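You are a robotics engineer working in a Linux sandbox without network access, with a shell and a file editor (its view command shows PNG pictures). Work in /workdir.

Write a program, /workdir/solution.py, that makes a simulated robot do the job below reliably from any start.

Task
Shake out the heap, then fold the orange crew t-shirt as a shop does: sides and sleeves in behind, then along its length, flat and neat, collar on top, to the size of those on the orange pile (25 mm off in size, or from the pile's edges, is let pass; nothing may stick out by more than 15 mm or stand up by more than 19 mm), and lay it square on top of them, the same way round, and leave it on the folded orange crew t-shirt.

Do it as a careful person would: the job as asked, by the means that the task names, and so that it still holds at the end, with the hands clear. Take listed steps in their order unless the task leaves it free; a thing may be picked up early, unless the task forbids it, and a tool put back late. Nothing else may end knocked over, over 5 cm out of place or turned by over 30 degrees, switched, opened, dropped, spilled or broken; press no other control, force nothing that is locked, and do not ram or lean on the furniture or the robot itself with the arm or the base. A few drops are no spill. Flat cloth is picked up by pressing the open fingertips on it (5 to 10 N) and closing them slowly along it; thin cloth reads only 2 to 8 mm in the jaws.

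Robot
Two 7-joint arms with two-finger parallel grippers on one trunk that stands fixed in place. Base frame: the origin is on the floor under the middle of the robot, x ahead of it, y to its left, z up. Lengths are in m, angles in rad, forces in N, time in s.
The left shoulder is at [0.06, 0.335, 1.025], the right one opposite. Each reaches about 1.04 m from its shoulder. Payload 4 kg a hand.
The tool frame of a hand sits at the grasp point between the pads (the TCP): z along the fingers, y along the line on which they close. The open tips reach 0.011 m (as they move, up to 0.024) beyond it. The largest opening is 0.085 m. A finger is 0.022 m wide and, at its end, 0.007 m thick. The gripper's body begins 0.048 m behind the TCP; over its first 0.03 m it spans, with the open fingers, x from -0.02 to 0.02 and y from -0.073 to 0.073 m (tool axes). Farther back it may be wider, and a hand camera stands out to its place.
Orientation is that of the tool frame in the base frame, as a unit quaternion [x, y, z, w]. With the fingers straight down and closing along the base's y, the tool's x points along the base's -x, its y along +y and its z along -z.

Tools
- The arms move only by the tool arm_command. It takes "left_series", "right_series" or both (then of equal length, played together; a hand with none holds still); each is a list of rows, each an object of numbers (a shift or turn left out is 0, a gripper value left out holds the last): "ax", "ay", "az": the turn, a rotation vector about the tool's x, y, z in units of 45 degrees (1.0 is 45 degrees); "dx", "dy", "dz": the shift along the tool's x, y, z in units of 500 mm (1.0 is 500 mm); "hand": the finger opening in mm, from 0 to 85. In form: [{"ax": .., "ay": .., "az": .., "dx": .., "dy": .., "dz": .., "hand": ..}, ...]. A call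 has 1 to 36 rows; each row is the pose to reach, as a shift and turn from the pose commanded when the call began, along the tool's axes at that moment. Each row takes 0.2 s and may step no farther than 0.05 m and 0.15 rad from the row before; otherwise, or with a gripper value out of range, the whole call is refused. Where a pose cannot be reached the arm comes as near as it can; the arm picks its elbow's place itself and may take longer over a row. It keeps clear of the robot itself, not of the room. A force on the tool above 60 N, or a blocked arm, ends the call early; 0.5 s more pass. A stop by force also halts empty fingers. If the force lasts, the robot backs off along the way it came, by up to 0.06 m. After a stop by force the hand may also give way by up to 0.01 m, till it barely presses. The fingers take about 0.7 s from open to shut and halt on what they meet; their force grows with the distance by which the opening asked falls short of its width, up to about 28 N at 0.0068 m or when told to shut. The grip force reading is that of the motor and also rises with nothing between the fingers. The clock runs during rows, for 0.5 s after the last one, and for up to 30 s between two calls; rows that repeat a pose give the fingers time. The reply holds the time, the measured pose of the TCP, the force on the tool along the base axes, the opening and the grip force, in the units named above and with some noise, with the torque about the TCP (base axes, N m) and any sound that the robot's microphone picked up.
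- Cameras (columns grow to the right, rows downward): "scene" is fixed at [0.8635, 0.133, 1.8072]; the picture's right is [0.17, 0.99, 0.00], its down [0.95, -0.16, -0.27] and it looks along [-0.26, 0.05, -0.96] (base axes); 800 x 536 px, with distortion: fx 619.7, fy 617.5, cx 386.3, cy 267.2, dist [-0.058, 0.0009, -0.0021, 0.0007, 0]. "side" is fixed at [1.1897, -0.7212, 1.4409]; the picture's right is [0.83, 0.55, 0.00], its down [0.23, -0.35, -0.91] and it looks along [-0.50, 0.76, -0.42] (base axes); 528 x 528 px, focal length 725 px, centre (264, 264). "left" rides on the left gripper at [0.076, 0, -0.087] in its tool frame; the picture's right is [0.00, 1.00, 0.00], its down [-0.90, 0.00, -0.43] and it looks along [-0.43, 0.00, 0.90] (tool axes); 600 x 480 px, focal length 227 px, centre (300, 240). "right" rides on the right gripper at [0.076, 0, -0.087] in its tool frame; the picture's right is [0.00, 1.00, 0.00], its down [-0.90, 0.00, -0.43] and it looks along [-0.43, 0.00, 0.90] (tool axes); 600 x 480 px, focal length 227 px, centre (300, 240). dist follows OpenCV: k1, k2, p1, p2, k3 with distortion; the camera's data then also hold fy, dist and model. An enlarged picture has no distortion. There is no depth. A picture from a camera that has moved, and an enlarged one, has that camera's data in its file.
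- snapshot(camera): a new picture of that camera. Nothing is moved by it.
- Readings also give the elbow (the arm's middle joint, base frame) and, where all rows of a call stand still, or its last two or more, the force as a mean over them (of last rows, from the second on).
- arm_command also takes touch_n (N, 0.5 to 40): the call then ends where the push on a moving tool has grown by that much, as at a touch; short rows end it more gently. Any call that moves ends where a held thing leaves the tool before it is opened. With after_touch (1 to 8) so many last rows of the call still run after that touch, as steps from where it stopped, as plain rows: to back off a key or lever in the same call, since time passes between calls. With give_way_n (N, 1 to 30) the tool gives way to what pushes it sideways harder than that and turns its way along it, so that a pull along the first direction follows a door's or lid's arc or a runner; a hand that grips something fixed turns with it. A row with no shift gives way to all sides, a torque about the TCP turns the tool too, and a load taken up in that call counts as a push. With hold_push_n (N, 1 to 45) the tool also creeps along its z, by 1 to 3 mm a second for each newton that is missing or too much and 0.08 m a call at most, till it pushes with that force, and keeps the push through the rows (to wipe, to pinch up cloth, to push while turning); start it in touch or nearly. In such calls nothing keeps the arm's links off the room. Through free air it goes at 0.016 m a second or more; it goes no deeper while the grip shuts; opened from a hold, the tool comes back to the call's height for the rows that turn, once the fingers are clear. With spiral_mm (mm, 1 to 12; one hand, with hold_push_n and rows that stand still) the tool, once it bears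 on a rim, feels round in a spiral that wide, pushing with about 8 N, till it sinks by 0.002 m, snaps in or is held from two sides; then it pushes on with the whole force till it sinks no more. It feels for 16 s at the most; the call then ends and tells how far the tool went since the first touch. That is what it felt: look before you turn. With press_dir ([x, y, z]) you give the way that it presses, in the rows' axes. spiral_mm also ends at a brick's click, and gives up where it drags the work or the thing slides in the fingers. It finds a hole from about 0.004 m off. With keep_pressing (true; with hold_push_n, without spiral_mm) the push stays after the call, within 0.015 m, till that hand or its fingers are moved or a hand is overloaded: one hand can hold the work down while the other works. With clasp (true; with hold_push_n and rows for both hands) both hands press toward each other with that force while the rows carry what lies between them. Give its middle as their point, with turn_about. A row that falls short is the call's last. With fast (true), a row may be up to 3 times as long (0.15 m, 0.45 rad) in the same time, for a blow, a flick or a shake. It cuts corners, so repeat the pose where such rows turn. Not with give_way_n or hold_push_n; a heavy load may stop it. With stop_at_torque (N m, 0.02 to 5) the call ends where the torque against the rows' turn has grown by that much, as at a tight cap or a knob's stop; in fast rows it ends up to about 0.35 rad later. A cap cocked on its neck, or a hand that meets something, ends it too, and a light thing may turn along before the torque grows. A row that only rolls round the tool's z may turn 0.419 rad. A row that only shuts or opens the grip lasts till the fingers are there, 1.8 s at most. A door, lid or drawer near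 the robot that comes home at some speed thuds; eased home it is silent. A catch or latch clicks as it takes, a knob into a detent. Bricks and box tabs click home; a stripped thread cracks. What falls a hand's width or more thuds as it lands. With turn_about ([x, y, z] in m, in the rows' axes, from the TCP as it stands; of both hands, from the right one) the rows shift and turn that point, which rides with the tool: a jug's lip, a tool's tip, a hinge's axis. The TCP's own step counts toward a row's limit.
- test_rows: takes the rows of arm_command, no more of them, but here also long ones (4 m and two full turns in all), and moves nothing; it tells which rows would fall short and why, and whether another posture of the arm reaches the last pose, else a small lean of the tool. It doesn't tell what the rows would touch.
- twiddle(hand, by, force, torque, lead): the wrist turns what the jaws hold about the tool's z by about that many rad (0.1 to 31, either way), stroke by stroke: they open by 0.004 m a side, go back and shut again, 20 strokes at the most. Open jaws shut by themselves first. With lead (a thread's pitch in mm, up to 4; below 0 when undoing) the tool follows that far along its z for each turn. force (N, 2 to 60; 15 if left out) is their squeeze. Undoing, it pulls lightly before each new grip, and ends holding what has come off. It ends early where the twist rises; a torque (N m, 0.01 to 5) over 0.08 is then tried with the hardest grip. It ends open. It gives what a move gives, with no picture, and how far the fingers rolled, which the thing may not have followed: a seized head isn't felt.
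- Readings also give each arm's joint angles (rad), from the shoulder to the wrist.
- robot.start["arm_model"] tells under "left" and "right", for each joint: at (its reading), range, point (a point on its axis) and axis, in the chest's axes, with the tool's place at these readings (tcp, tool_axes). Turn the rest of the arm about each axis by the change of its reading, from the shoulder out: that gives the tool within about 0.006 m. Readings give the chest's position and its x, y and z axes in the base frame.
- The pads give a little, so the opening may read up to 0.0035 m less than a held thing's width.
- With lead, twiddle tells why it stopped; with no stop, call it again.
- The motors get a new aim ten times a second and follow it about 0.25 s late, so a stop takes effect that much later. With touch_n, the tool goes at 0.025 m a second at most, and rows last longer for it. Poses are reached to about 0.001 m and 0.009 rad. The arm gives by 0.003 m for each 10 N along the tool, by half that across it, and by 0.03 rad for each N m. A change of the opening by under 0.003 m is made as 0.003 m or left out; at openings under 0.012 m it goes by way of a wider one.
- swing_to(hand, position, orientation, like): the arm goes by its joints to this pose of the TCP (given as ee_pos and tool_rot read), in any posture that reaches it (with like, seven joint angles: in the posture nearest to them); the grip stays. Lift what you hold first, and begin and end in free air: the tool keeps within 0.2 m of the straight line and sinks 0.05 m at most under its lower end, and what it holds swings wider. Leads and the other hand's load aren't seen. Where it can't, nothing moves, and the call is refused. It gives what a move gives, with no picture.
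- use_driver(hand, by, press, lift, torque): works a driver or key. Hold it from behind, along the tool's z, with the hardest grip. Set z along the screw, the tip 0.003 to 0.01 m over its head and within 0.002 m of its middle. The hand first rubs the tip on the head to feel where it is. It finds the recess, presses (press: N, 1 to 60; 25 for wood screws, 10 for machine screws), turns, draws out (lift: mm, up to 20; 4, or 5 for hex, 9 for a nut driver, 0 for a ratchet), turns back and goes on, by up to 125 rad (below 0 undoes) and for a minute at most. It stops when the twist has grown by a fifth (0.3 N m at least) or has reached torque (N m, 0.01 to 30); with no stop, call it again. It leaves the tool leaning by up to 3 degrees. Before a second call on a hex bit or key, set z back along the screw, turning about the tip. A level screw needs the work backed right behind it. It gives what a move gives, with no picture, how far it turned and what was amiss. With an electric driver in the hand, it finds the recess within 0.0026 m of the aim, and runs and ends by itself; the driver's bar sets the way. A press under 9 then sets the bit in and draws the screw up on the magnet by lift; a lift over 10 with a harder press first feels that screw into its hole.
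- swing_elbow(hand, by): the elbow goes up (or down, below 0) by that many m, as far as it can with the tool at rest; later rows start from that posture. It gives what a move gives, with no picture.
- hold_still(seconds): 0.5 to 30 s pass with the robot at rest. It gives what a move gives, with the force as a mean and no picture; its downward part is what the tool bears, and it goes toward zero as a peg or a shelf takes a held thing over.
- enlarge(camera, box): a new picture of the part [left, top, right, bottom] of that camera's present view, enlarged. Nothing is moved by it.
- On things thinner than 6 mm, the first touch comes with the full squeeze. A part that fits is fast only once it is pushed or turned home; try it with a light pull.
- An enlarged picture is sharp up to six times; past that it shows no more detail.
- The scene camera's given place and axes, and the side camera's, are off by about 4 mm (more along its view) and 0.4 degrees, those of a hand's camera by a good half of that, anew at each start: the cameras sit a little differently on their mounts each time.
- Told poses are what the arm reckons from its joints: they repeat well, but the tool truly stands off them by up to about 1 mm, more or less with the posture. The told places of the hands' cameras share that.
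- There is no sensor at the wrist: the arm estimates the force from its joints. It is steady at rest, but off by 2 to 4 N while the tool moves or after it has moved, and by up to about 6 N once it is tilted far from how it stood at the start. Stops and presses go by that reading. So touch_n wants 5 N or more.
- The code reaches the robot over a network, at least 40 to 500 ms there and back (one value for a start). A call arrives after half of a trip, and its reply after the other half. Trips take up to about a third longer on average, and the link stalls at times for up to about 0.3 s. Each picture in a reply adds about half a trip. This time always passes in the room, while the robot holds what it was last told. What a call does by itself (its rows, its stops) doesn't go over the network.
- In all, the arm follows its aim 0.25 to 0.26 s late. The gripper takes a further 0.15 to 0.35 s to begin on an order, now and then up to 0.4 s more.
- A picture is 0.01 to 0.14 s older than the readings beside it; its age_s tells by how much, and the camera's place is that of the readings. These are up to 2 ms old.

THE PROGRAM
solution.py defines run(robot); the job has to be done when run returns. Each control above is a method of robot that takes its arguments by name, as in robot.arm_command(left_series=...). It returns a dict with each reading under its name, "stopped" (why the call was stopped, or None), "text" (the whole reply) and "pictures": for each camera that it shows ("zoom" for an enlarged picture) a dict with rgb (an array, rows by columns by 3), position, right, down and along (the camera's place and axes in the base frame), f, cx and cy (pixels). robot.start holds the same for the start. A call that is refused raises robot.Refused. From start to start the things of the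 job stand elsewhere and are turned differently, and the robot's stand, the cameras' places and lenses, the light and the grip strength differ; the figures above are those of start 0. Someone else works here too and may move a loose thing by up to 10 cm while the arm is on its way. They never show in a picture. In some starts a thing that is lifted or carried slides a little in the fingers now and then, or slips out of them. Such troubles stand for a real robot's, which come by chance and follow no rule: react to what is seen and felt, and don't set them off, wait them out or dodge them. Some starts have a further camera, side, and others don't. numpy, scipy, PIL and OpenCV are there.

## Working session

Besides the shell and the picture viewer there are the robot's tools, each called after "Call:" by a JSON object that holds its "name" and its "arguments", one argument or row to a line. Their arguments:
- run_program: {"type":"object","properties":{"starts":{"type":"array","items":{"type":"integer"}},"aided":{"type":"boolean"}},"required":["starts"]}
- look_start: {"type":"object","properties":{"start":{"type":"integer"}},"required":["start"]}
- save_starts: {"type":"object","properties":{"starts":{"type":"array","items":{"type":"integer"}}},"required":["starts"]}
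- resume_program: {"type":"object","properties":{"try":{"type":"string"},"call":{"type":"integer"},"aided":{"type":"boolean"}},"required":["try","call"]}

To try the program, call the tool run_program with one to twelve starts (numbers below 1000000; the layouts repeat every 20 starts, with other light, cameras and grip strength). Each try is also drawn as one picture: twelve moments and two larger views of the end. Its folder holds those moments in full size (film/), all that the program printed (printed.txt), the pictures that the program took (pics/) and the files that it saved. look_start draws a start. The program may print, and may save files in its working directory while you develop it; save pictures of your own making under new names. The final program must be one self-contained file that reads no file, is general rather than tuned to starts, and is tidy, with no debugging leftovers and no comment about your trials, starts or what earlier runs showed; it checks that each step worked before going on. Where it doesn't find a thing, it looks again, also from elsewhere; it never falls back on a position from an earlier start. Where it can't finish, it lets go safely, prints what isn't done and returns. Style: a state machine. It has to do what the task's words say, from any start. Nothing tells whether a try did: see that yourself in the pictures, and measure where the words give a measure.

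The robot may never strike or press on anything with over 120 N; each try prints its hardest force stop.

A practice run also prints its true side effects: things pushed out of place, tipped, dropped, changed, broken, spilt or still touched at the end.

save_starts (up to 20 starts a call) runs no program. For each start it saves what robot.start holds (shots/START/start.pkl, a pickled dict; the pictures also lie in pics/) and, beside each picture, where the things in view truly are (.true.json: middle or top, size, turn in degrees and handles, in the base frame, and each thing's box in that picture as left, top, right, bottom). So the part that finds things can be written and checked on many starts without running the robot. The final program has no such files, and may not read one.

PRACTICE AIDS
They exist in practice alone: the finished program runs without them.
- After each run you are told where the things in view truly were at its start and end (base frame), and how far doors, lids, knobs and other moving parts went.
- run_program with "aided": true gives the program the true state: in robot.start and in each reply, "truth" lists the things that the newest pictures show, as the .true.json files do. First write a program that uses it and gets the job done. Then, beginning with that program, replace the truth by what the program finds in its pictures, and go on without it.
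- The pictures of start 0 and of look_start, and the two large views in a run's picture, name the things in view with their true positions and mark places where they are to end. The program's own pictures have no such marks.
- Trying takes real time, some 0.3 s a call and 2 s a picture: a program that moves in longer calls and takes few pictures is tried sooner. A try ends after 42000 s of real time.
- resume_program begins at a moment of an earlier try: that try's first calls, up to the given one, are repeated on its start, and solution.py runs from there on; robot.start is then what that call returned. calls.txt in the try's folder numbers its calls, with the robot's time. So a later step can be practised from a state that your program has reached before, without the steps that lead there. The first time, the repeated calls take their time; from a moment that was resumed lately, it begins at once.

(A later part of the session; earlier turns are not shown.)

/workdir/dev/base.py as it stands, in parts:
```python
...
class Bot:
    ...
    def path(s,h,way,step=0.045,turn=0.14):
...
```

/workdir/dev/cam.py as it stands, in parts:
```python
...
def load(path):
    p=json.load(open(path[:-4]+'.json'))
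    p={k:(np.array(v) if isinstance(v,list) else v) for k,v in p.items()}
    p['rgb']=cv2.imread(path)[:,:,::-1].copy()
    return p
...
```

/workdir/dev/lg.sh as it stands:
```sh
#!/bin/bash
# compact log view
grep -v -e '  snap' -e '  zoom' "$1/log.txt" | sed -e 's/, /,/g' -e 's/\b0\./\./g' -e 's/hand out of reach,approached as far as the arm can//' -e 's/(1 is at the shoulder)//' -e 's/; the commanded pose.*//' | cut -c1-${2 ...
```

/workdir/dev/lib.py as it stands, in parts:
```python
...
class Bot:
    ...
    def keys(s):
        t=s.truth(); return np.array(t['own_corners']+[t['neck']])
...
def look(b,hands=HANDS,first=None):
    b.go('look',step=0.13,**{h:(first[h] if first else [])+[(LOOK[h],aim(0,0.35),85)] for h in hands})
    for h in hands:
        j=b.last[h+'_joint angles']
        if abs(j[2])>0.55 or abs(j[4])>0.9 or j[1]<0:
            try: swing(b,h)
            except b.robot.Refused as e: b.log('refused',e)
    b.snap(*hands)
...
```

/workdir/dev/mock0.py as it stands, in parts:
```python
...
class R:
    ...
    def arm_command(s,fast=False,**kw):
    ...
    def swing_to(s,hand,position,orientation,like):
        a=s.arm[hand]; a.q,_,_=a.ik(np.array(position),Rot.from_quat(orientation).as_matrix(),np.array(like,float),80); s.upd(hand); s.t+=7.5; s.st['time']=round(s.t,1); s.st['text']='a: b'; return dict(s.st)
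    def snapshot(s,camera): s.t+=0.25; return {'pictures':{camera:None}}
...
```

View /workdir/view/a.png

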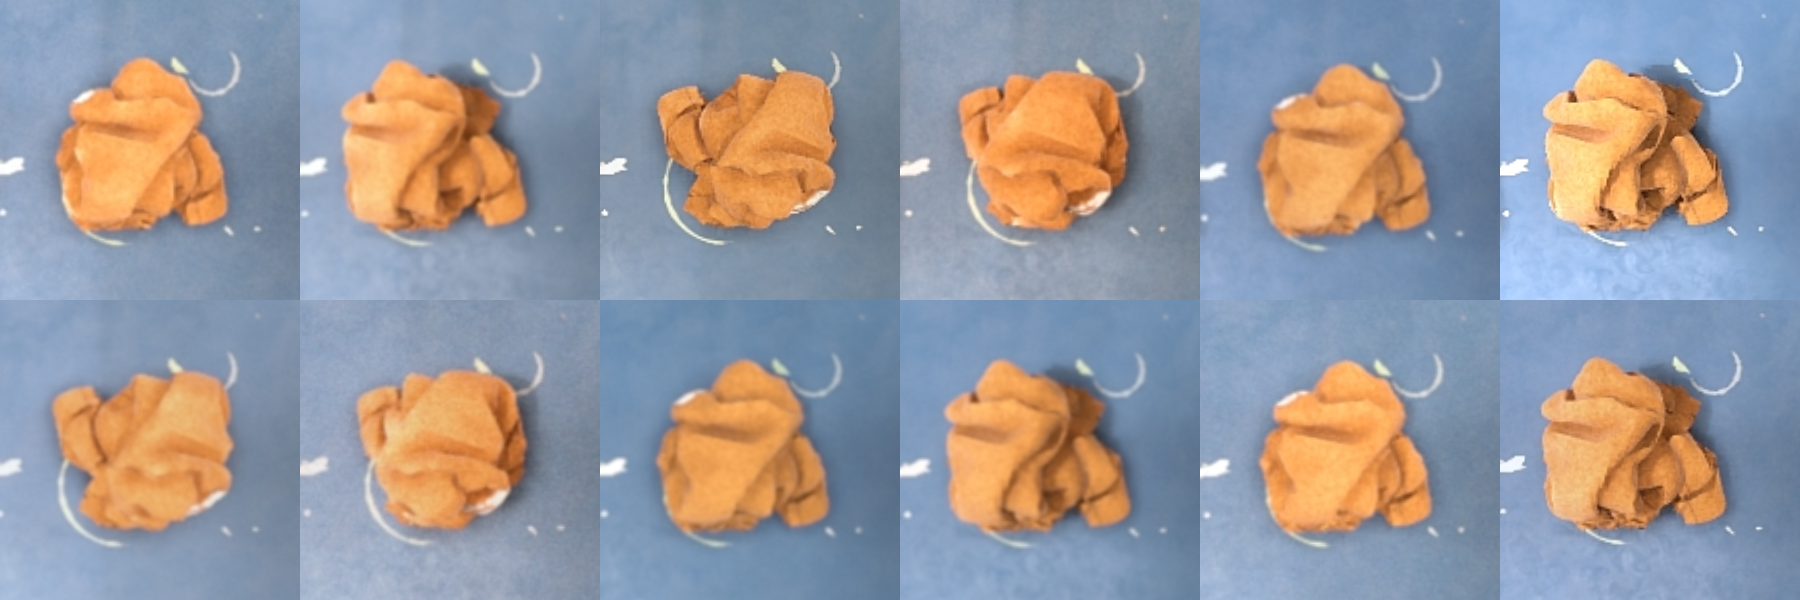

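```bash
cd /workdir && cat runs/00[4-7]*/log.txt | grep '^     !' | sed -E 's/[0-9]+\.[0-9]+/F/g; s/[0-9]+/N/g' | sort | uniq -c | sort -rn | head -30; for k in 0 1 2 4 6 7 8 9 11 12 13 15; do echo -n "$k: "; grep -E '^half|^L ' runs/007_start$k/log.txt | tr '\n' ' '; echo; done; python3 - <<'EOF'
import pickle
s=pickle.load(open('/workdir/shots/0/start.pkl','rb')); print(s.keys()); print(s['pictures']['left'].keys()); print(s['text'][:600])
EOF
```

```text
    192      ! right joints allow a turn about the tool's z of: [F, -F]
    131      ! left hand out of reach, approached as far as the arm can: row N (row N: joint N, N at its end (N is at the shoulder); short by F m and F rad)
     29      ! right hand out of reach, approached as far as the arm can: row N (row N: joint N at its end (N is at the shoulder); short by F m and F rad)
     12      ! stops so far: N, the hardest at N N
     12      ! stopped in row N (right hand): the force on the tool changed by as much as was asked; the commanded pose now lies on the row's line, as far along as the tool got
      6      ! stopped in row N (left hand): the force on the tool changed by as much as was asked; the commanded pose now lies on the row's line, as far along as the tool got
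      4      ! right hand out of reach, approached as far as the arm can: row N (row N: the arm would meet the other arm; short by F m and F rad)
      4      ! left hand out of reach, approached as far as the arm can: row N (row N: the arm would meet the other arm; short by F m and F rad)
      3      ! stopped in row N (right hand): the force on the tool passed its limit at N N (the readings are from after the stop); the commanded pose is now the measured one
      2      ! left hand out of reach, approached as far as the arm can: row N (row N: joint N at its end (N is at the shoulder); short by F m and F rad)
      1      ! stopped in row N (right hand): the held thing left the tool; the commanded pose is now the measured one
0: L 0.732 half 0.293 half 0.172 
1: L 0.793 half 0.343 half 0.205 
2: L 0.748 half 0.296 half 0.22 
4: L 0.78 half 0.343 half 0.208 
6: L 0.74 half 0.323 half 0.222 
7: L 0.756 half 0.399 half 0.174 
8: L 0.344 L 0.67 half 0.328 
9: L 0.329 L 0.635 half 0.339 
11: L 0.745 half 0.317 half 0.215 
12: L 0.781 
13: L 0.729 
15: L 0.786 half 0.346 half 0.206 
dict_keys(['stopped', 'text', 'time', 'left_ee_pos', 'left_tool_rot', 'left_ft_force', 'left_wrist_torque', 'left_finger_gap', 'left_grasp_force', 'left_joint angles', 'left_elbow', 'right_ee_pos', 'right_tool_rot', 'right_ft_force', 'right_wrist_torque', 'right_finger_gap', 'right_grasp_force', 'right_joint angles', 'right_elbow', 'chest position', 'chest axes', 'pictures', 'arm_model'])
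dict_keys(['position', 'right', 'down', 'along', 'f', 'cx', 'cy', 'age_s', 'rgb'])
time: 0.0
left_ee_pos: [0.5403, 0.5337, 1.0189]
left_tool_rot: [0.001, 1.0, -0.001, 0.0]
left_ft_force: [0.0, 0.0, 0.0]
left_wrist_torque: [0.0, 0.0, 0.0]
left_finger_gap: 0.0853
left_grasp_force: 0.2
left_joint angles: [0.007, 0.597, 0.757, 1.248, -0.4, 1.447, -2.429]
left_elbow: [0.3, 0.3359, 1.3698]
right_ee_pos: [0.3742, -0.0397, 1.0475]
right_tool_rot: [0.0, 1.0, 0.001, 0.001]
right_ft_force: [0.0, 0.0, 0.0]
right_wrist_torque: [0.0, 0.0, 0.0]
right_finger_gap: 0.0853
right_grasp_force: 0.0
right_joint angles: [0.656, 0.297, -0.119, 1.503, 0.035, 1.342, 2.365]
right_elbow: [0.1599, -0.260
```

Call:
{"name": "save_starts", "arguments": {
  "starts": [1000,1021,1042,1063,1084,1105,1128,1149,1172,1195,1216,1238]
}}

```text
shots/1000: start.pkl, pics/000_scene.true.json, pics/000_right.true.json, pics/000_left.true.json, pics/000_side.true.json
shots/1021: start.pkl, pics/000_scene.true.json, pics/000_right.true.json, pics/000_left.true.json, pics/000_side.true.json
shots/1042: start.pkl, pics/000_scene.true.json, pics/000_right.true.json, pics/000_left.true.json, pics/000_side.true.json
shots/1063: start.pkl, pics/000_scene.true.json, pics/000_right.true.json, pics/000_left.true.json, pics/000_side.true.json
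shots/1084: start.pkl, pics/000_scene.true.json, pics/000_right.true.json, pics/000_left.true.json, pics/000_side.true.json
shots/1105: start.pkl, pics/000_scene.true.json, pics/000_right.true.json, pics/000_left.true.json, pics/000_side.true.json
shots/1128: start.pkl, pics/000_scene.true.json, pics/000_right.true.json, pics/000_left.true.json, pics/000_side.true.json
shots/1149: start.pkl, pics/000_scene.true.json, pics/000_right.true.json, pics/000_left.true.json, pics/000_side.true.json
shots/1172: start.pkl, pics/000_scene.true.json, pics/000_right.true.json, pics/000_left.true.json, pics/000_side.true.json
shots/1195: start.pkl, pics/000_scene.true.json, pics/000_right.true.json, pics/000_left.true.json, pics/000_side.true.json
shots/1216: start.pkl, pics/000_scene.true.json, pics/000_right.true.json, pics/000_left.true.json, pics/000_side.true.json
shots/1238: start.pkl, pics/000_scene.true.json, pics/000_right.true.json, pics/000_left.true.json, pics/000_side.true.json
```

```bash
cd /workdir && python3 - <<'EOF'
import json,glob,pickle,numpy as np
for k in (0,1000,1,1021,2,1042,1063,1084,1105,1128,1149,1172,1195,1216,1238):
    s=pickle.load(open(f'shots/{k}/start.pkl','rb')); o={}
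    for f in glob.glob(f'shots/{k}/pics/*.true.json'):
        t=json.load(open(f))
        for x in (t if isinstance(t,list) else t.get('things',[])): o[x['name']]=x
    P=o.get('orange pile',{}); S=o.get('orange crew t-shirt',{})
    print(k,k%20,'f %.1f'%s['pictures']['scene']['f'],round(s['pictures']['left']['f']),P.get('top'),P.get('size'),P.get('yaw'),S.get('centre'),S.get('top_z'),S.get('own_corners',[0]*3)[2],np.round(s['chest position'],3))
print(o.keys()); print(S); print(o.get('folded orange crew t-shirt'))
EOF
grep -h -A1 "out of reach" runs/007_start*/log.txt | head -4; grep -h "stopped in" runs/007_start15/log.txt
```

```text
0 0 f 619.7 227 [0.72, 0.431, 0.785] [0.3, 0.37] -76.0 [0.644, 0.025, 0.781] 0.871 [0.558, -0.082, 0.748] [0.    0.    1.025]
1000 0 f 537.2 227 [0.72, 0.431, 0.785] [0.3, 0.37] -76.0 [0.644, 0.025, 0.781] 0.871 [0.558, -0.082, 0.748] [0.    0.    1.025]
1 1 f 554.2 227 [0.661, 0.387, 0.785] [0.3, 0.37] -90.0 [0.656, -0.005, 0.781] 0.871 [0.742, 0.102, 0.748] [-0.     0.     1.025]
1021 1 f 674.3 227 [0.661, 0.387, 0.785] [0.3, 0.37] -90.0 [0.656, -0.005, 0.781] 0.871 [0.742, 0.102, 0.748] [-0.    -0.     1.025]
2 2 f 544.4 227 [0.708, 0.397, 0.785] [0.3, 0.37] -81.0 [0.644, 0.025, 0.781] 0.871 [0.558, -0.082, 0.748] [0.    0.    1.025]
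1042 2 f 556.4 227 [0.708, 0.397, 0.785] [0.3, 0.37] -81.0 [0.644, 0.025, 0.781] 0.871 [0.558, -0.082, 0.748] [-0.    -0.     1.025]
1063 3 f 701.7 227 [0.663, 0.452, 0.785] [0.3, 0.37] -87.0 [0.644, 0.025, 0.781] 0.871 [0.558, -0.082, 0.748] [0.    0.    1.025]
1084 4 f 531.3 227 [0.713, 0.45, 0.785] [0.3, 0.37] -86.0 [0.656, -0.005, 0.781] 0.871 [0.742, 0.102, 0.748] [-0.     0.     1.025]
1105 5 f 596.2 227 [0.717, 0.396, 0.785] [0.3, 0.37] -85.0 [0.644, 0.025, 0.781] 0.871 [0.558, -0.082, 0.748] [-0.     0.     1.025]
1128 8 f 606.6 227 [0.673, 0.426, 0.785] [0.3, 0.37] -75.0 [0.644, 0.025, 0.781] 0.871 [0.558, -0.082, 0.748] [-0.    -0.     1.025]
1149 9 f 701.7 227 [0.709, 0.452, 0.785] [0.3, 0.37] -107.0 [0.644, 0.025, 0.781] 0.871 [0.558, -0.082, 0.748] [0.    0.    1.025]
1172 12 f 684.0 227 [0.711, 0.407, 0.785] [0.3, 0.37] -96.0 [0.656, -0.005, 0.781] 0.871 [0.742, 0.102, 0.748] [ 0.    -0.     1.025]
1195 15 f 629.2 227 [0.671, 0.441, 0.785] [0.3, 0.37] -111.0 [0.656, -0.005, 0.781] 0.871 [0.742, 0.102, 0.748] [0.    0.    1.025]
1216 16 f 701.6 227 [0.707, 0.412, 0.785] [0.3, 0.37] -78.0 [0.644, 0.025, 0.781] 0.871 [0.558, -0.082, 0.748] [0.    0.    1.025]
1238 18 f 655.4 227 [0.638, 0.4, 0.785] [0.3, 0.37] -78.0 [0.656, -0.005, 0.781] 0.871 [0.742, 0.102, 0.748] [ 0.    -0.     1.025]
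dict_keys(['orange pile', 'orange crew t-shirt', 'folded orange crew t-shirt', 'shirt board'])
{'name': 'orange crew t-shirt', 'centre': [0.656, -0.005, 0.781], 'corners': [[0.756, -0.069, 0.748], [0.732, 0.124, 0.749], [0.553, 0.065, 0.749], [0.591, -0.09, 0.798]], 'top_z': 0.871, 'own_corners': [[0.751, 0.007, 0.749], [0.648, -0.027, 0.741], [0.742, 0.102, 0.748], [0.731, -0.07, 0.741]], 'lies_open': 0.12, 'neck': [0.55, 0.029, 0.744], 'box': [0, 203, 185, 324]}
{'name': 'folded orange crew t-shirt', 'centre': [0.641, 0.404, 0.758], 'size': [0.286, 0.372, 0.02], 'yaw': -80.0, 'tilt': 0, 'foot_top_z': [0.745, 0.771], 'box': [216, 132, 380, 317]}
     ! right hand out of reach, approached as far as the arm can: row 7 (row 7: the arm would meet the other arm; short by 0.067 m and 0.035 rad)
     J [0.7, 1.0, 0.3, 1.1, 0.1, 0.6, -0.6] [0.5, 1.1, 0.4, 0.8, -0.2, 0.8, -0.3]
--
     ! right hand out of reach, approached as far as the arm can: row 1 (row 1: the arm would meet the other arm; short by 0.101 m and 0.035 rad)
     ! stopped in row 18 (left hand): the force on the tool changed by as much as was asked; the commanded pose now lies on the row's line, as far along as the tool got
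     ! stopped in row 6 (right hand): the force on the tool changed by as much as was asked; the commanded pose now lies on the row's line, as far along as the tool got
```

```bash
cd /workdir && python3 - <<'EOF'
import sys,glob,cv2,numpy as np
sys.path.insert(0,'/workdir/dev'); from cam import *
ims=[];ms=[]
for k in (0,1,2,9,12,15):
    d=f'/workdir/runs/007_start{k}/pics/'
    f=sorted(glob.glob(d+'00[1-9]_left.png'))[0]; p=load(f)
    t=top(p,0.788,0.40,1.0,0.05,0.7,0.002); ims.append(t[:,:,::-1])
    x=cv2.GaussianBlur(t,(0,0),1).astype(float); r,g,b=x[...,0],x[...,1],x[...,2]
    s=(r-b)/(r+b+1); ms.append(cv2.applyColorMap(np.clip((s+0.3)*255/1.0,0,255).astype(np.uint8),cv2.COLORMAP_JET))
    s=(r-g)/(r+g+1); ms.append(cv2.applyColorMap(np.clip((s+0.1)*255/0.45,0,255).astype(np.uint8),cv2.COLORMAP_JET))
cv2.imwrite('/workdir/view/a.png',np.vstack([np.hstack(ims),np.hstack(ms[0::2]),np.hstack(ms[1::2])]))
EOF
```

```text
(no output)
```

View /workdir/view/a.png

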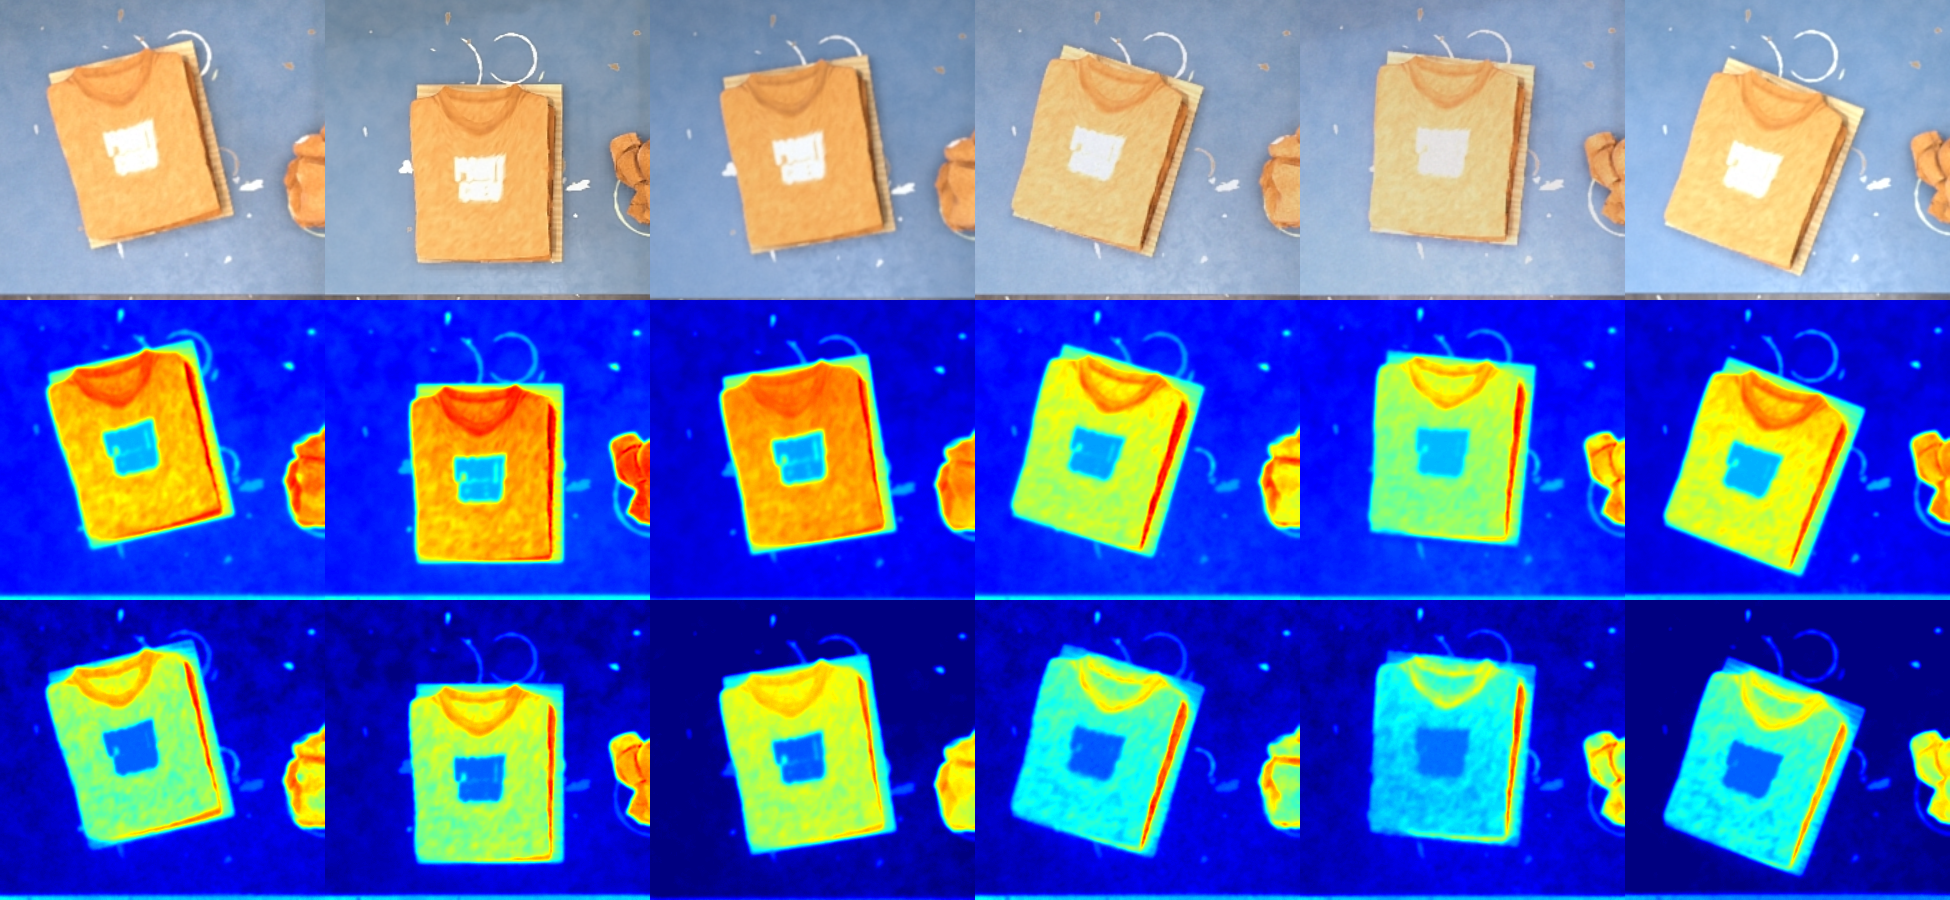

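```bash
cd /workdir && for k in 2 9 8 15 1; do echo == $k $(sed -n 1,8p runs/007_start$k/log.txt | grep -E '^(corner|top)'); dev/lg.sh runs/007_start$k 200 | grep -E '^#.*(over|pinch)' | cut -c1-150 | head -12; done; grep -h -B1 -A2 "held thing left" runs/00*/log.txt | cut -c1-200
```

```text
== 2 corner sleeve 45 9 1 slow S 0
#6 corner over[6] t 21.0 wall 220 L [.551,.42,1.051] 85.1 .1 [-.6,-.9,-.9] R [.565,-.073,.743] 45.2 .2 [.6,-.5,.2]
#7 corner pinch[3] t 24.1 wall 646 L [.551,.42,1.051] 85.1 .1 [-.7,-.5,-1.1] R [.568,-.073,.743] 3.4 28.6 [.6,-.9,6.0]
#12 take over[7] t 33.4 wall 1485 L [.701,.046,.747] 45.6 .4 [-.9,.0,4.8] R [.621,-.345,1.067] 3.4 29.3 [1.0,-1.0,.5]
#13 take pinch[3] t 36.3 wall 1717 L [.702,.045,.749] 4.6 28.3 [.0,-.7,6.7] R [.621,-.345,1.067] 3.4 29.2 [.9,-.8,.2]
#27 hem over[9] t 57.0 wall 2615 L [.686,.178,.743] 45.2 .7 [-1.0,1.4,1.8] R [.8,-.079,.744] 45.2 .2 [1.1,.1,1.2]
#28 hem pinch[3] t 60.9 wall 2814 L [.687,.175,.744] 6.1 17.1 [1.5,-1.6,9.7] R [.803,-.075,.744] 2.7 29.0 [1.2,1.9,9.5]
#47 side over[11] t 88.3 wall 3839 L [1.027,.082,.757] 45.2 .1 [-1.6,-.9,1.2] R [.492,-.197,1.29] 84.7 .1 [.8,.7,.4]
#48 side pinch[3] t 91.2 wall 3997 L [1.029,.078,.752] 6.8 19.9 [-3.6,-3.2,8.9] R [.492,-.197,1.29] 84.7 .1 [1.1,.6,.4]
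#54 side over[10] t 100.9 wall 4360 L [.985,-.02,.833] 35.3 .1 [-1.8,-1.0,-.3] R [.901,-.303,.745] 44.8 .0 [2.5,-.2,3.0]
#55 side pinch[3] t 104.9 wall 4503 L [.985,-.02,.833] 35.3 .0 [-1.8,-.9,-.3] R [.903,-.301,.746] 4.6 29.1 [1.4,1.5,9.0]
#67 top over[9] t 117.4 wall 4726 L [.77,.092,.75] 44.8 .0 [-.2,.3,-1.6] R [.684,-.135,.749] 45.2 .0 [.2,-.3,.1]
#68 top pinch[3] t 123.4 wall 4962 L [.77,.092,.74] .0 21.4 [-3.0,1.1,8.2] R [.686,-.137,.744] 6.1 3.5 [-.3,-2.0,9.3]
== 9 top low h 45 7 1 away T 0
#12 take over[6] t 30.6 wall 1518 L [.549,.123,.745] 45.4 .9 [-.9,-.7,2.8] R [.62,-.057,.94] 10.9 24.5 [.6,.0,-2.4]
#13 take pinch[3] t 33.5 wall 1735 L [.55,.122,.746] 7.0 19.9 [-1.4,1.0,8.5] R [.62,-.058,.94] 10.9 24.9 [.6,-.5,-2.4]
#20 take over[6] t 51.7 wall 2811 L [.62,.166,.955] 6.4 18.6 [-1.5,-.5,-.8] R [.596,-.343,.742] 45.1 .1 [.0,-2.0,1.4]
#21 take pinch[3] t 57.8 wall 3185 L [.62,.166,.956] 6.4 18.6 [-1.6,-.5,-.8] R [.597,-.342,.742] 7.0 6.4 [-.6,-.6,6.8]
== 8 top low v 45 7 2 edge S 0
#13 take over[6] t 36.8 wall 1847 L [.632,.099,.751] 46.4 2.2 [-1.9,.0,12.3] R [.62,-.174,.801] 11.2 27.1 [-2.4,-.1,-1.7]
#14 take pinch[8] t 40.8 wall 2229 L [.631,.098,.754] 2.0 29.8 [-1.1,-1.3,6.6] R [.62,-.174,.801] 11.2 27.5 [-2.3,.2,-1.8]
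#21 take over[6] t 57.1 wall 2852 L [.622,.17,.988] 2.0 30.1 [.0,-1.5,.7] R [.599,-.366,.744] 45.2 .2 [-.5,-.3,.7]
#22 take pinch[8] t 65.4 wall 3208 L [.622,.17,.988] 2.0 29.8 [.0,-1.6,.6] R [.6,-.364,.745] 4.8 4.6 [1.3,2.7,7.6]
== 15 corner sleeve v 45 7 0 slow T 1
#6 corner over[6] t 22.0 wall 297 L [.551,.42,1.05] 85.2 .1 [.7,2.2,.8] R [.735,.093,.747] 45.2 .1 [1.5,2.5,1.6]
#7 corner pinch[6] t 30.4 wall 1151 L [.551,.42,1.05] 85.2 .1 [.8,2.3,.9] R [.736,.095,.745] 3.2 21.0 [1.2,1.1,5.9]
#13 take over[6] t 41.6 wall 1752 L [.551,.102,.743] 45.6 .6 [-1.1,-.8,3.7] R [.621,-.349,1.107] 3.2 21.1 [-1.0,1.4,.6]
#14 take pinch[6] t 49.4 wall 2291 L [.553,.103,.744] 6.8 4.8 [1.1,-.1,6.9] R [.621,-.349,1.108] 3.2 21.4 [-1.2,.8,.7]
#29 hem over[11] t 76.8 wall 3119 L [.989,.064,.751] 45.2 .1 [-.4,1.9,-1.4] R [.964,-.342,.746] 44.9 .1 [-.3,.1,1.2]
#30 hem pinch[6] t 85.5 wall 3516 L [.992,.06,.751] 7.1 4.1 [-1.1,1.5,6.9] R [.965,-.339,.748] 5.6 3.9 [-.5,1.7,7.0]
#50 side over[9] t 115.2 wall 4253 L [.964,.081,.75] 45.2 .1 [-.5,1.9,.6] R [.489,.119,.752] 45.2 .4 [1.4,-1.1,3.9]
#51 side pinch[6] t 122.9 wall 4593 L [.966,.077,.749] 6.8 5.2 [-2.0,.9,6.9] R [.491,.119,.751] 7.7 5.4 [1.0,-1.0,6.9]
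#59 side over[9] t 136.8 wall 4956 L [.498,-.388,.751] 44.9 .1 [-2.9,-.6,-.8] R [.976,-.336,.751] 44.9 .1 [.1,-.5,4.1]
#60 side pinch[6] t 145.6 wall 5283 L [.501,-.39,.749] 3.2 20.9 [-.7,1.2,7.1] R [.977,-.336,.749] 7.1 3.4 [.3,1.3,7.3]
#73 top over[8] t 161.5 wall 5548 L [.422,-.02,.749] 45.2 .1 [.2,-.7,1.8] R [.428,-.265,.749] 45.2 .1 [.0,-.6,-.1]
#74 top pinch[6] t 170.8 wall 5834 L [.423,-.022,.745] 6.8 4.2 [-1.0,-1.5,7.2] R [.431,-.265,.744] 6.5 6.4 [.9,.8,7.1]
== 1 corner sleeve h 35 7 2 fling T 1
#6 corner over[6] t 19.7 wall 250 L [.55,.42,1.05] 85.2 .0 [.4,-.2,-1.0] R [.735,.093,.746] 45.1 .0 [.5,.5,.9]
#7 corner pinch[8] t 27.7 wall 1176 L [.55,.421,1.05] 85.2 .0 [.5,-.2,-1.0] R [.737,.095,.745] 4.1 7.7 [-2.6,1.8,7.0]
#13 take over[6] t 38.0 wall 1741 L [.637,.102,.743] 45.1 .5 [-.2,1.3,.5] R [.617,-.35,1.114] 3.6 5.9 [-1.7,1.7,-.4]
#14 take pinch[8] t 46.0 wall 2200 L [.638,.099,.743] 5.3 4.1 [-.9,-1.5,7.1] R [.617,-.35,1.114] 3.6 6.2 [-1.8,1.7,-.4]
#29 hem over[10] t 70.9 wall 3057 L [.898,.079,.749] 34.8 .1 [1.4,.1,2.4] R [.911,-.312,.747] 35.5 .3 [-1.0,1.9,1.4]
#30 hem pinch[7] t 78.3 wall 3447 L [.898,.076,.75] 5.5 6.7 [.7,-.5,7.1] R [.912,-.314,.746] 4.3 3.7 [-3.1,.0,7.0]
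#50 side over[8] t 108.5 wall 4382 L [.993,.039,.752] 34.8 .1 [2.3,-.3,1.5] R [.57,.105,.751] 34.8 .1 [-.4,1.0,1.1]
#51 side pinch[7] t 116.2 wall 4751 L [.995,.038,.752] 6.0 5.6 [2.2,.5,7.3] R [.571,.105,.749] 6.0 5.4 [-1.7,1.6,7.3]
#59 side over[8] t 129.1 wall 5047 L [.53,-.35,.752] 35.3 .0 [.5,-.9,2.0] R [.947,-.323,.752] 35.5 .1 [-1.6,.9,-.2]
#60 side pinch[7] t 136.7 wall 5342 L [.532,-.352,.751] 6.7 9.2 [-.3,.3,6.6] R [.948,-.324,.747] 1.9 31.6 [-3.2,.6,6.7]
#73 top over[8] t 149.5 wall 5600 L [.492,.042,.749] 35.3 .1 [1.2,-.2,.9] R [.461,-.201,.749] 35.3 .1 [-1.2,.3,1.1]
#74 top pinch[7] t 154.1 wall 5715 L [.492,.042,.742] .0 25.7 [-1.6,.0,6.1] R [.461,-.2,.744] 2.4 32.2 [-1.6,1.1,7.1]
#75 peel[11] t 164.5 wall 5924 L [0.483, -0.013, 0.841] 3.2 27.9 [0.5, 0.4, -1.0] R [0.487, -0.256, 0.842] 0.0 21.2 [0.0, 0.8, -0.2]
     ! stopped in row 4 (right hand): the held thing left the tool; the commanded pose is now the measured one
     J [0.8, 0.7, 0.1, 1.4, -0.1, 1.0, -0.6] [0.5, 0.5, 0.5, 1.9, -0.3, 0.8, 0.1]
     K [[1.03, 0.031, 0.743], [1.003, -0.293, 0.742], [0.501, -0.202, 0.763], [0.51, -0.025, 0.834], [0.431, -0.111, 0.773]] 0.59 0.86
```

```bash
mkdir -p /workdir/src && cd /workdir/src && cat > 1_head.py <<'EOF'
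"""Shake out a heaped T-shirt, fold it as a shop does and lay it on the pile.

Cloth that hangs from one corner has the opposite corner lowest. That leads from
the heap to a hold on both sleeves, and from there to the hem. Laid out by its
hem, back up, the shirt has its sides and then its collar end folded over, and is
carried to the pile by all its layers. The hand cameras check every step.

Lengths are in m, angles in rad, and places in the robot's base frame.
"""

import re
from collections import namedtuple

import cv2
import numpy as np
from scipy import ndimage
from scipy.spatial.transform import Rotation

HANDS = ("left", "right")
OTHER = {"left": "right", "right": "left"}
SIDE = {"left": 1.0, "right": -1.0}
UP = np.array([0.0, 0.0, 1.0])

# The robot. A hand's "tip" is the point between the ends of its shut fingers.
SHOULDER = {hand: np.array([0.06, 0.335 * SIDE[hand], 1.025]) for hand in HANDS}
UPPER_ARM, FOREARM, WRIST_TO_TIP, TCP_TO_TIP = 0.4208, 0.3143, 0.3335, 0.024
WRIST_BEND = 1.97
FULL_REACH, PINCH_REACH = 1.06, 1.025
OPEN, EMPTY_GAP = 0.085, 0.0007
LOOKOUT = {"left": (0.49, 0.14, 1.29), "right": (0.49, -0.2, 1.29)}

# The shirt, spread out.
BODY_WIDTH, BODY_LENGTH, DIAGONAL = 0.46, 0.67, 0.8
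SLEEVE_FROM_HEM, SHOULDER_FROM_HEM, ARMPIT_FROM_HEM = 0.56, 0.645, 0.4


class Trouble(Exception):
    """A step did not work; the job goes on from a new look."""


class Slipped(Trouble):
    """Cloth has left a hand."""


def unit(vector):
    vector = np.asarray(vector, float)
    return vector / (np.linalg.norm(vector) + 1e-12)


def distance(a, b):
    return float(np.linalg.norm(np.subtract(a, b)))


def raised(point, height):
    return np.array([point[0], point[1], height])


EOF
cat > 2_arms.py <<'EOF'
# ---------------------------------------------------------------------------- arms

# A point on a hand's way. What is left out stays as it is; pace is the step per row.
Via = namedtuple("Via", "tip turn grip pace", defaults=(None,) * 4)


def aim(yaw=0.0, tilt=0.0):
    """Fingers down and then tilted toward the yaw, with the camera ahead of them."""
    return Rotation.from_euler("ZYX", [yaw, -tilt, np.pi])


def bearing(hand, point):
    return np.arctan2(point[1] - SHOULDER[hand][1], point[0] - SHOULDER[hand][0])


def reach(hand, point):
    return distance(point, SHOULDER[hand])


def attainable(hand, tip, fingers, arm):
    """Whether an arm stretched to no more than that length can point its fingers so."""
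    wrist = tip - WRIST_TO_TIP * fingers - SHOULDER[hand]
    span = np.linalg.norm(wrist)
    if not 0.27 <= span <= arm:
        return False
    out = wrist / span
    dip = np.arccos(np.clip((span**2 + FOREARM**2 - UPPER_ARM**2) / (2 * span * FOREARM), -1, 1))
    forearm = np.cos(dip) * out - np.sin(dip) * unit(UP - out * out[2])
    return forearm @ fingers > np.cos(WRIST_BEND)


def leaned(hand, tip, turn):
    """The orientation, leaned toward the line from the shoulder as far as the reach needs."""
    fingers = turn.apply(UP)
    arm = max(np.interp(tip[2], [0.82, 1.1], [0.725, 0.7]),
              min(0.7335, reach(hand, tip) - WRIST_TO_TIP + 0.006))
    if attainable(hand, tip, fingers, arm):
        return turn
    line = unit(tip - SHOULDER[hand])
    axis = unit(np.cross(fingers, line))
    across = np.cross(axis, fingers)

    def will_do(angle):
        return attainable(hand, tip, fingers * np.cos(angle) + across * np.sin(angle), arm)

    most = np.arccos(min(fingers @ line, 1.0))
    high = next((angle for angle in np.arange(0.1, most, 0.1) if will_do(angle)), most)
    low = max(high - 0.1, 0.0)
    for _ in range(7):
        middle = (low + high) / 2
        low, high = (low, middle) if will_do(middle) else (middle, high)
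    return Rotation.from_rotvec(axis * high) * turn


def level_aim(hand, tip, yaw=None, tilt=0.0):
    """The steepest orientation near that yaw which gets there with both fingertips level."""
    straight = bearing(hand, tip)
    yaw = straight if yaw is None else yaw
    for share in np.linspace(0, 1, 6):
        for lean in np.arange(tilt, 0.76 + 0.4 * share, 0.02):
            turn = aim(yaw + (straight - yaw) * share, lean)
            if attainable(hand, tip, turn.apply(UP), 0.718):
                return turn
    return aim(straight, 1.15)


def fingertip_drop(turn, opening):
    """How far the lowest edge of the tilted fingertips lies under the tip."""
    x_axis, y_axis, _ = np.abs(turn.inv().apply(UP))
    return 0.011 * x_axis + (opening / 2 + 0.007) * y_axis


def between(start, end, share):
    return start * Rotation.from_rotvec((start.inv() * end).as_rotvec() * share)


def tcp_of(pose):
    return pose.tip - TCP_TO_TIP * pose.turn.apply(UP)


def rows_needed(start, end, step, turn):
    return max(distance(tcp_of(start), tcp_of(end)) / step, (start.turn.inv() * end.turn).magnitude() / turn)


class Arms:
    """Moves the hands along ways given in the base frame, and watches their grips."""

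    def __init__(self, robot):
        self.robot = robot
        self.readings = robot.start
        self.holding = set()

    def turn(self, hand):
        return Rotation.from_quat(self.readings[hand + "_tool_rot"])

    def tip(self, hand):
        return self.readings[hand + "_ee_pos"] + TCP_TO_TIP * self.turn(hand).apply(UP)

    def pose(self, hand):
        return Via(self.tip(hand), self.turn(hand))

    def spread(self):
        return distance(self.tip("left"), self.tip("right"))

    def picture(self, hand):
        return self.robot.snapshot(camera=hand)["pictures"][hand]

    def move(self, ways, pace=0.047, **options):
        """Takes each hand through its vias; vias of the same number are passed together."""
        poses = {hand: self.pose(hand) for hand in ways}
        paths = {hand: [] for hand in ways}
        fastest = 0.0
        for number in range(max(map(len, ways.values()))):
            vias = {hand: way[number] if number < len(way) else Via() for hand, way in ways.items()}
            step = min((via.pace for via in vias.values() if via.pace), default=pace)
            goals = {hand: Via(*(old if new is None else new for old, new in zip(poses[hand], via)))
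                     for hand, via in vias.items()}
            for hand, leg in self._leg(poses, goals, step).items():
                paths[hand] += leg
            poses, fastest = goals, max(fastest, step)
        self.play(paths, **options, **({"fast": True} if fastest > 0.05 else {}))

    @staticmethod
    def _leg(starts, goals, step):
        """Evenly timed poses on straight lines, held within reach."""
        def pose_at(hand, share):
            start, goal = starts[hand], goals[hand]
            tip = start.tip + (np.asarray(goal.tip) - start.tip) * share
            tip = SHOULDER[hand] + (tip - SHOULDER[hand]) * min(1.0, FULL_REACH / reach(hand, tip))
            return Via(tip, leaned(hand, tip, between(start.turn, goal.turn, share)), goal.grip)

        shares = np.linspace(0, 1, 13)
        cost = np.full(len(shares) - 1, 1e-6)
        for hand in starts:
            poses = [pose_at(hand, share) for share in shares]
            cost = np.maximum(cost, [rows_needed(a, b, step, 0.3 if step > 0.05 else 0.135)
                                     for a, b in zip(poses, poses[1:])])
        total = np.concatenate([[0], np.cumsum(cost)])
        count = max(1, int(np.ceil(total[-1] - 0.01)))
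        even = np.interp(np.arange(1, count + 1) / count * total[-1], total, shares)
        return {hand: [pose_at(hand, share) for share in even] for hand in starts}

    def _within_limits(self, paths, scale):
        """The paths, with every step that is too long for one row cut into pieces."""
        last = {hand: self.pose(hand) for hand in paths}
        result = {hand: [] for hand in paths}
        for poses in zip(*paths.values()):
            poses = dict(zip(paths, poses))
            count = 1 + int(max(rows_needed(last[hand], poses[hand], 0.0495 * scale, 0.148 * scale) for hand in paths))
            for hand, end in poses.items():
                start = last[hand]
                result[hand] += [Via(start.tip + (end.tip - start.tip) * k / count,
                                     between(start.turn, end.turn, k / count), end.grip)
                                 for k in range(1, count + 1)]
            last = poses
        return result

    def _rows(self, hand, poses):
        origin, back = tcp_of(self.pose(hand)), self.turn(hand).inv()
        rows = []
        for pose in poses:
            shift = back.apply(tcp_of(pose) - origin) / 0.5
            turn = (back * pose.turn).as_rotvec() / (np.pi / 4)
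            row = dict(zip(("dx", "dy", "dz", "ax", "ay", "az"), map(float, (*shift, *turn))))
            if pose.grip is not None:
                row["hand"] = 1000 * float(pose.grip)
            rows.append(row)
        return rows

    def play(self, paths, **options):
        """Plays poses row by row, and goes on after a call that ended early for no harm."""
        for _ in range(10):
            paths = self._within_limits(paths, 3 if options.get("fast") else 1)
            count = len(next(iter(paths.values())))
            series = {hand + "_series": self._rows(hand, path[:36]) for hand, path in paths.items()}
            self.readings = self.robot.arm_command(**series, **options)
            stop = self.readings["stopped"] or ""
            if "passed its limit" in stop or "blocked" in stop:
                raise Trouble("a hand met something")
            self._check_grips()
            if "as much as was asked" in stop:
                return
            early = re.search(r"(?:stopped in|out of reach.*?) row (\d+)", self.readings["text"])
            done = int(early.group(1)) if early else min(count, 36)
            if stop:
                done -= 1
            elif done >= count:
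                if max(distance(self.tip(hand), path[-1].tip) for hand, path in paths.items()) < 0.06:
                    return
                break
            elif early:
                done = min(done + 1, count - 1)
            paths = {hand: path[done:] for hand, path in paths.items()}
        raise Trouble("a hand did not get to its place")

    def _check_grips(self):
        empty = {hand for hand in self.holding if self.readings[hand + "_finger_gap"] < EMPTY_GAP}
        self.holding -= empty
        if empty:
            raise Slipped("no cloth in the %s hand" % " and the ".join(sorted(empty)))

    def swing(self, hand, tip):
        """Brings an empty hand to a place for looking down, with the elbow up."""
        pose = Via(np.array(tip), aim(0, 0.35))
        self.readings = self.robot.swing_to(
            hand=hand, position=tcp_of(pose).tolist(), orientation=pose.turn.as_quat().tolist(),
            like=[-SIDE[hand] * bearing(hand, tip), 0.1, 0, 1.0, 0, 1.65, 0])

    def contorted(self, hand):
        joints = self.readings[hand + "_joint angles"]
        return joints[1] < 0 or abs(joints[2]) > 0.55 or abs(joints[4]) > 0.9

    def press_and_shut(self, openings, slides):
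        """Presses the open fingertips on the cloth, slides them as given and shuts them."""
        down = unit(np.mean([self.turn(hand).inv().apply(-UP) for hand in openings], axis=0))
        paths = {}
        for hand, opening in openings.items():
            tip, turn = self.tip(hand), self.turn(hand)
            paths[hand] = [Via(tip, turn, opening)] * 2
            if any(np.any(slide) for slide in slides.values()):
                paths[hand] += [Via(tip + share * slides[hand], turn, opening) for share in (0.5, 1)]
            paths[hand].append(paths[hand][-1]._replace(grip=0.0))
        self.play(paths, hold_push_n=8, press_dir=down.tolist())

    def release(self, ways, opening=0.045):
        """Opens the hands where they are, then takes them along their ways."""
        self.holding -= set(ways)
        self.move({hand: [Via(grip=opening), Via()] + way for hand, way in ways.items()})

    def shake(self, times):
        """Jerks the holding hands down and up about the shoulders."""
        dips = [Rotation.from_rotvec([0, angle, 0]) for angle in [0.13, 0.26, 0.13, 0] * times + [0]]
        self.play({hand: [Via(SHOULDER[hand] + dip.apply(self.tip(hand) - SHOULDER[hand]), dip * self.turn(hand))
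                          for dip in dips] for hand in sorted(self.holding)}, fast=True)

    def pull_taut(self, slack):
        """Draws the hands apart till the cloth resists, eases off, and gives the taut length."""
        outward = {hand: np.array([0, SIDE[hand], 0]) for hand in HANDS}
        self.move({hand: [Via(self.tip(hand) + slack / 2 * outward[hand])] for hand in HANDS}, 0.005, touch_n=5)
        length = self.spread()
        self.move({hand: [Via(self.tip(hand) - 0.008 * outward[hand])] for hand in HANDS})
        return length


EOF
cat > 3_sight.py <<'EOF'
# ---------------------------------------------------------------------------- sight

CELL = 0.002
GRID_ORIGIN = np.array([0.2, -0.75])
GRID = GRID_ORIGIN + CELL * np.dstack(np.mgrid[:550, :800])


def cell_of(point):
    return np.round((np.asarray(point)[..., :2] - GRID_ORIGIN) / CELL).astype(int)


def disc(radius):
    size = 2 * round(radius / CELL) + 1
    return cv2.getStructuringElement(cv2.MORPH_ELLIPSE, (size, size))


def opened(mask, radius):
    return cv2.morphologyEx(mask.astype(np.uint8), cv2.MORPH_OPEN, disc(radius)) > 0


def grown(mask, radius):
    return cv2.distanceTransform((~mask).astype(np.uint8), cv2.DIST_L2, 5) * CELL <= radius


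def hull_mask(points):
    mask = np.zeros(GRID.shape[:2], np.uint8)
    cv2.fillConvexPoly(mask, cv2.convexHull(cell_of(points)[:, ::-1].astype(np.int32)), 1)
    return mask > 0


def blobs(mask, least_area):
    """The connected parts of a mask with their holes filled, the largest first."""
    count, labels, stats, _ = cv2.connectedComponentsWithStats(mask.astype(np.uint8), connectivity=4)
    areas = stats[:, cv2.CC_STAT_AREA] * CELL**2
    order = sorted((k for k in range(1, count) if areas[k] >= least_area), key=lambda k: -areas[k])
    return [ndimage.binary_fill_holes(labels == k) for k in order]


def project(picture, points):
    rays = points - np.asarray(picture["position"])
    depth = np.maximum(rays @ picture["along"], 1e-3)
    return (picture["f"] * (rays @ picture["right"]) / depth + picture["cx"],
            picture["f"] * (rays @ picture["down"]) / depth + picture["cy"])


def sample(picture, places, level):
    """The colours that a picture shows at these places of a level plane; black if unseen."""
    columns, rows = project(picture, np.dstack([places, np.full(places.shape[:2], level)]))
    return cv2.remap(np.asarray(picture["rgb"]), columns.astype(np.float32), rows.astype(np.float32), cv2.INTER_LINEAR)


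def stereo_level(first, second, region, levels):
    """The height at which two pictures of a flat region agree best."""
    places = GRID[region][::3][:30000, None]

    def agreement(level):
        a, b = (sample(picture, places, level)[:, 0].astype(float) for picture in (first, second))
        seen = a.any(axis=1) & b.any(axis=1)
        if seen.sum() < 100:
            return -1.0
        return np.corrcoef(*(np.diff(colours[seen, 2]) for colours in (a, b)))[0, 1]

    coarse = max(np.arange(*levels, 0.005), key=agreement)
    return float(max(coarse + np.arange(-0.004, 0.0045, 0.001), key=agreement))


class View:
    """A picture as seen from above on a level plane, sorted into cloth and bare table."""

    def __init__(self, picture, level):
        self.camera, self.level = np.asarray(picture["position"]), level
        colours = cv2.GaussianBlur(sample(picture, GRID, level).astype(np.float32), (0, 0), 0.8)
        red, green, blue = cv2.split(colours)
        self.warmth = (red - blue) / (red + blue + 1)
        hue = (green - blue) / np.maximum(red - blue, 1)
        orange = (red > 70) & (hue > 0.2) & (hue < 0.95)
        sure = orange & (self.warmth > 0.2)
        limit = np.clip(0.45 * np.median(self.warmth[sure]), 0.14, 0.2) if sure.any() else 0.2
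        self.cloth = opened(orange & (self.warmth > limit), 0.004)
        self.bare = (self.warmth < -0.05) & (blue > 70)
        self.white = (self.warmth < limit) & (blue > 0.8 * np.median(red[sure] if sure.any() else red))

    def shadow(self, points):
        """The cells behind a convex body, as the camera sees it."""
        rays = points - self.camera
        return hull_mask(self.camera + rays * ((self.level - self.camera[2]) / rays[:, 2:]))


class Frame:
    """Plane coordinates: along a heading, and across it to the left."""

    def __init__(self, origin, heading):
        self.origin, self.heading = np.asarray(origin, float), heading
        self.along = np.array([np.cos(heading), np.sin(heading)])
        self.across = np.array([-self.along[1], self.along[0]])

    def at(self, along, across):
        return self.origin + along * self.along + across * self.across

    def of(self, points):
        offset = np.asarray(points)[..., :2] - self.origin
        return offset @ self.along, offset @ self.across


class Shape:
    """The silhouette of a piece of cloth."""

    def __init__(self, mask, view):
        self.mask = mask
        self.points = GRID[::2, ::2][mask[::2, ::2]]
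        self.centre = self.points.mean(axis=0)
        self.area = mask.sum() * CELL**2
        contours, _ = cv2.findContours(mask.astype(np.uint8), cv2.RETR_EXTERNAL, cv2.CHAIN_APPROX_NONE)
        self.outline = GRID_ORIGIN + CELL * np.vstack(contours)[:, 0, ::-1]
        self.print = GRID[mask & view.white & ~view.cloth]

    def shows_print(self):
        return len(self.print) * CELL**2 > 0.0015

    def farthest(self, direction, among=None):
        points = self.outline if among is None else self.outline[among]
        if not len(points):
            raise Trouble("no cloth where a corner should be")
        extent = points @ unit(direction)
        return points[extent > extent.max() - CELL].mean(axis=0)

    def sides(self, frame, stations):
        """How far right and left the outline lies at each station along the frame."""
        return self._crossings(*frame.of(self.outline), stations)

    def ends(self, frame, stations):
        """How far back and ahead the outline lies at each station across the frame."""
        return self._crossings(*frame.of(self.outline)[::-1], stations)

    @staticmethod
    def _crossings(keys, values, stations):
        groups = [values[np.abs(keys - station) < 1.5 * CELL] for station in stations]
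        if not all(map(len, groups)):
            raise Trouble("the cloth is not of the expected shape")
        return np.array([(group.min(), group.max()) for group in groups]).T

    def centred(self, frame, stations):
        """The frame moved onto the middle line between the two sides."""
        middles = self.sides(frame, stations).mean(axis=0)
        first, second = np.triu_indices(len(stations), len(stations) // 3)
        slope = np.median((middles[second] - middles[first]) / (stations[second] - stations[first]))
        return Frame(frame.at(0, np.median(middles - slope * stations)), frame.heading + np.arctan(slope))


# A four-sided piece of cloth. Its frame lies at the middle of its near end and points away from the robot.
Block = namedtuple("Block", "frame length width")


def fit_block(shape):
    corners = cv2.boxPoints(cv2.minAreaRect(shape.outline.astype(np.float32)))
    edges = corners[1] - corners[0], corners[2] - corners[1]
    edge = max(edges, key=lambda e: abs(unit(e)[0]))
    frame = Frame(corners.mean(axis=0), np.arctan(edge[1] / edge[0]))
    stations = np.linspace(-0.38, 0.38, 21) * np.linalg.norm(edge)
    frame = shape.centred(frame, stations)
    right, left = shape.sides(frame, stations)
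    width = np.median(left - right)
    near, far = shape.ends(frame, np.linspace(-0.4, 0.4, 41) * width)
    start, end = np.percentile(near, 10), np.percentile(far, 90)
    return Block(Frame(frame.at(start, 0), frame.heading), end - start, width)


def find_hem(shape):
    """A frame at the middle of the hem, pointing out of the shirt, or None if no flat lower body shows."""
    depth = 0.27

    def match(heading):
        frame = Frame((0, 0), heading)
        along, across = frame.of(shape.points)
        hem = np.percentile(along, 99) + 0.005
        end = across[along > hem - depth]
        middle = end.mean()
        inside = np.sum(np.abs(end - middle) < BODY_WIDTH / 2)
        overlap = inside / (depth * BODY_WIDTH / (2 * CELL) ** 2 + len(end) - inside)
        return overlap, Frame(frame.at(hem, middle), heading)

    overlap, frame = max(map(match, np.radians(np.arange(-180, 180, 3))), key=lambda found: found[0])
    if overlap < 0.86:
        return None
    frame = shape.centred(frame, np.linspace(-depth, -0.05, 12))
    _, hem = shape.ends(frame, np.linspace(-0.17, 0.17, 15))
    return Frame(frame.at(np.median(hem), 0), frame.heading)


def lies_flat(shape, hem):
    """Whether the shirt lies at its full length and width, with straight sides."""
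    along, across = hem.of(shape.outline)
    if not BODY_LENGTH - 0.03 < -along.min() < BODY_LENGTH + 0.04:
        return False
    edges = np.abs(shape.sides(hem, np.linspace(-ARMPIT_FROM_HEM + 0.05, -0.04, 16)))
    shoulders = np.abs(shape.sides(hem, [-SLEEVE_FROM_HEM]))
    collar = across[along < along.min() + 0.05]
    return (np.abs(edges - BODY_WIDTH / 2).max() < 0.025 and edges.mean() > BODY_WIDTH / 2 - 0.012
            and shoulders.min() > 0.4 * BODY_WIDTH and abs(collar.min() + collar.max()) < 0.12)


def protruding_tip(shape, views):
    """The point of a heap that sticks out farthest and lies low, so that all views agree on it."""
    disputed = np.any([view.cloth for view in views], axis=0) & ~np.all([view.cloth for view in views], axis=0)
    doubt = cv2.blur(disputed.astype(np.float32), (21, 21))[tuple(cell_of(shape.outline).T)]
    score = np.linalg.norm(shape.outline - shape.centre, axis=1) - 0.1 * doubt
    return shape.outline[np.argsort(-score)]


def displacement(shape, view, point, radius):
    """How far the cloth about a point lies from where the shape has it, or None if it looks different."""
    search = round(0.02 / CELL)
    weights = disc(radius)
    half = len(weights) // 2
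    row, column = cell_of(point)

    def around(image, size):
        return np.pad(image, size)[row:row + 2 * size + 1, column:column + 2 * size + 1].astype(np.float32)

    seen = (around(view.cloth, half) - around(view.bare, half)) * weights
    expected = 2 * around(shape.mask, half + search) - 1
    agreement = cv2.matchTemplate(expected, seen, cv2.TM_CCORR) / (np.abs(seen).sum() + 1)
    shifts = CELL * (search - np.dstack(np.indices(agreement.shape)))
    best = np.unravel_index(np.argmax(agreement - 3 * np.linalg.norm(shifts, axis=2)), agreement.shape)
    return shifts[best] if agreement[best] > 0.7 else None


EOF
```

```text
(no output)
```

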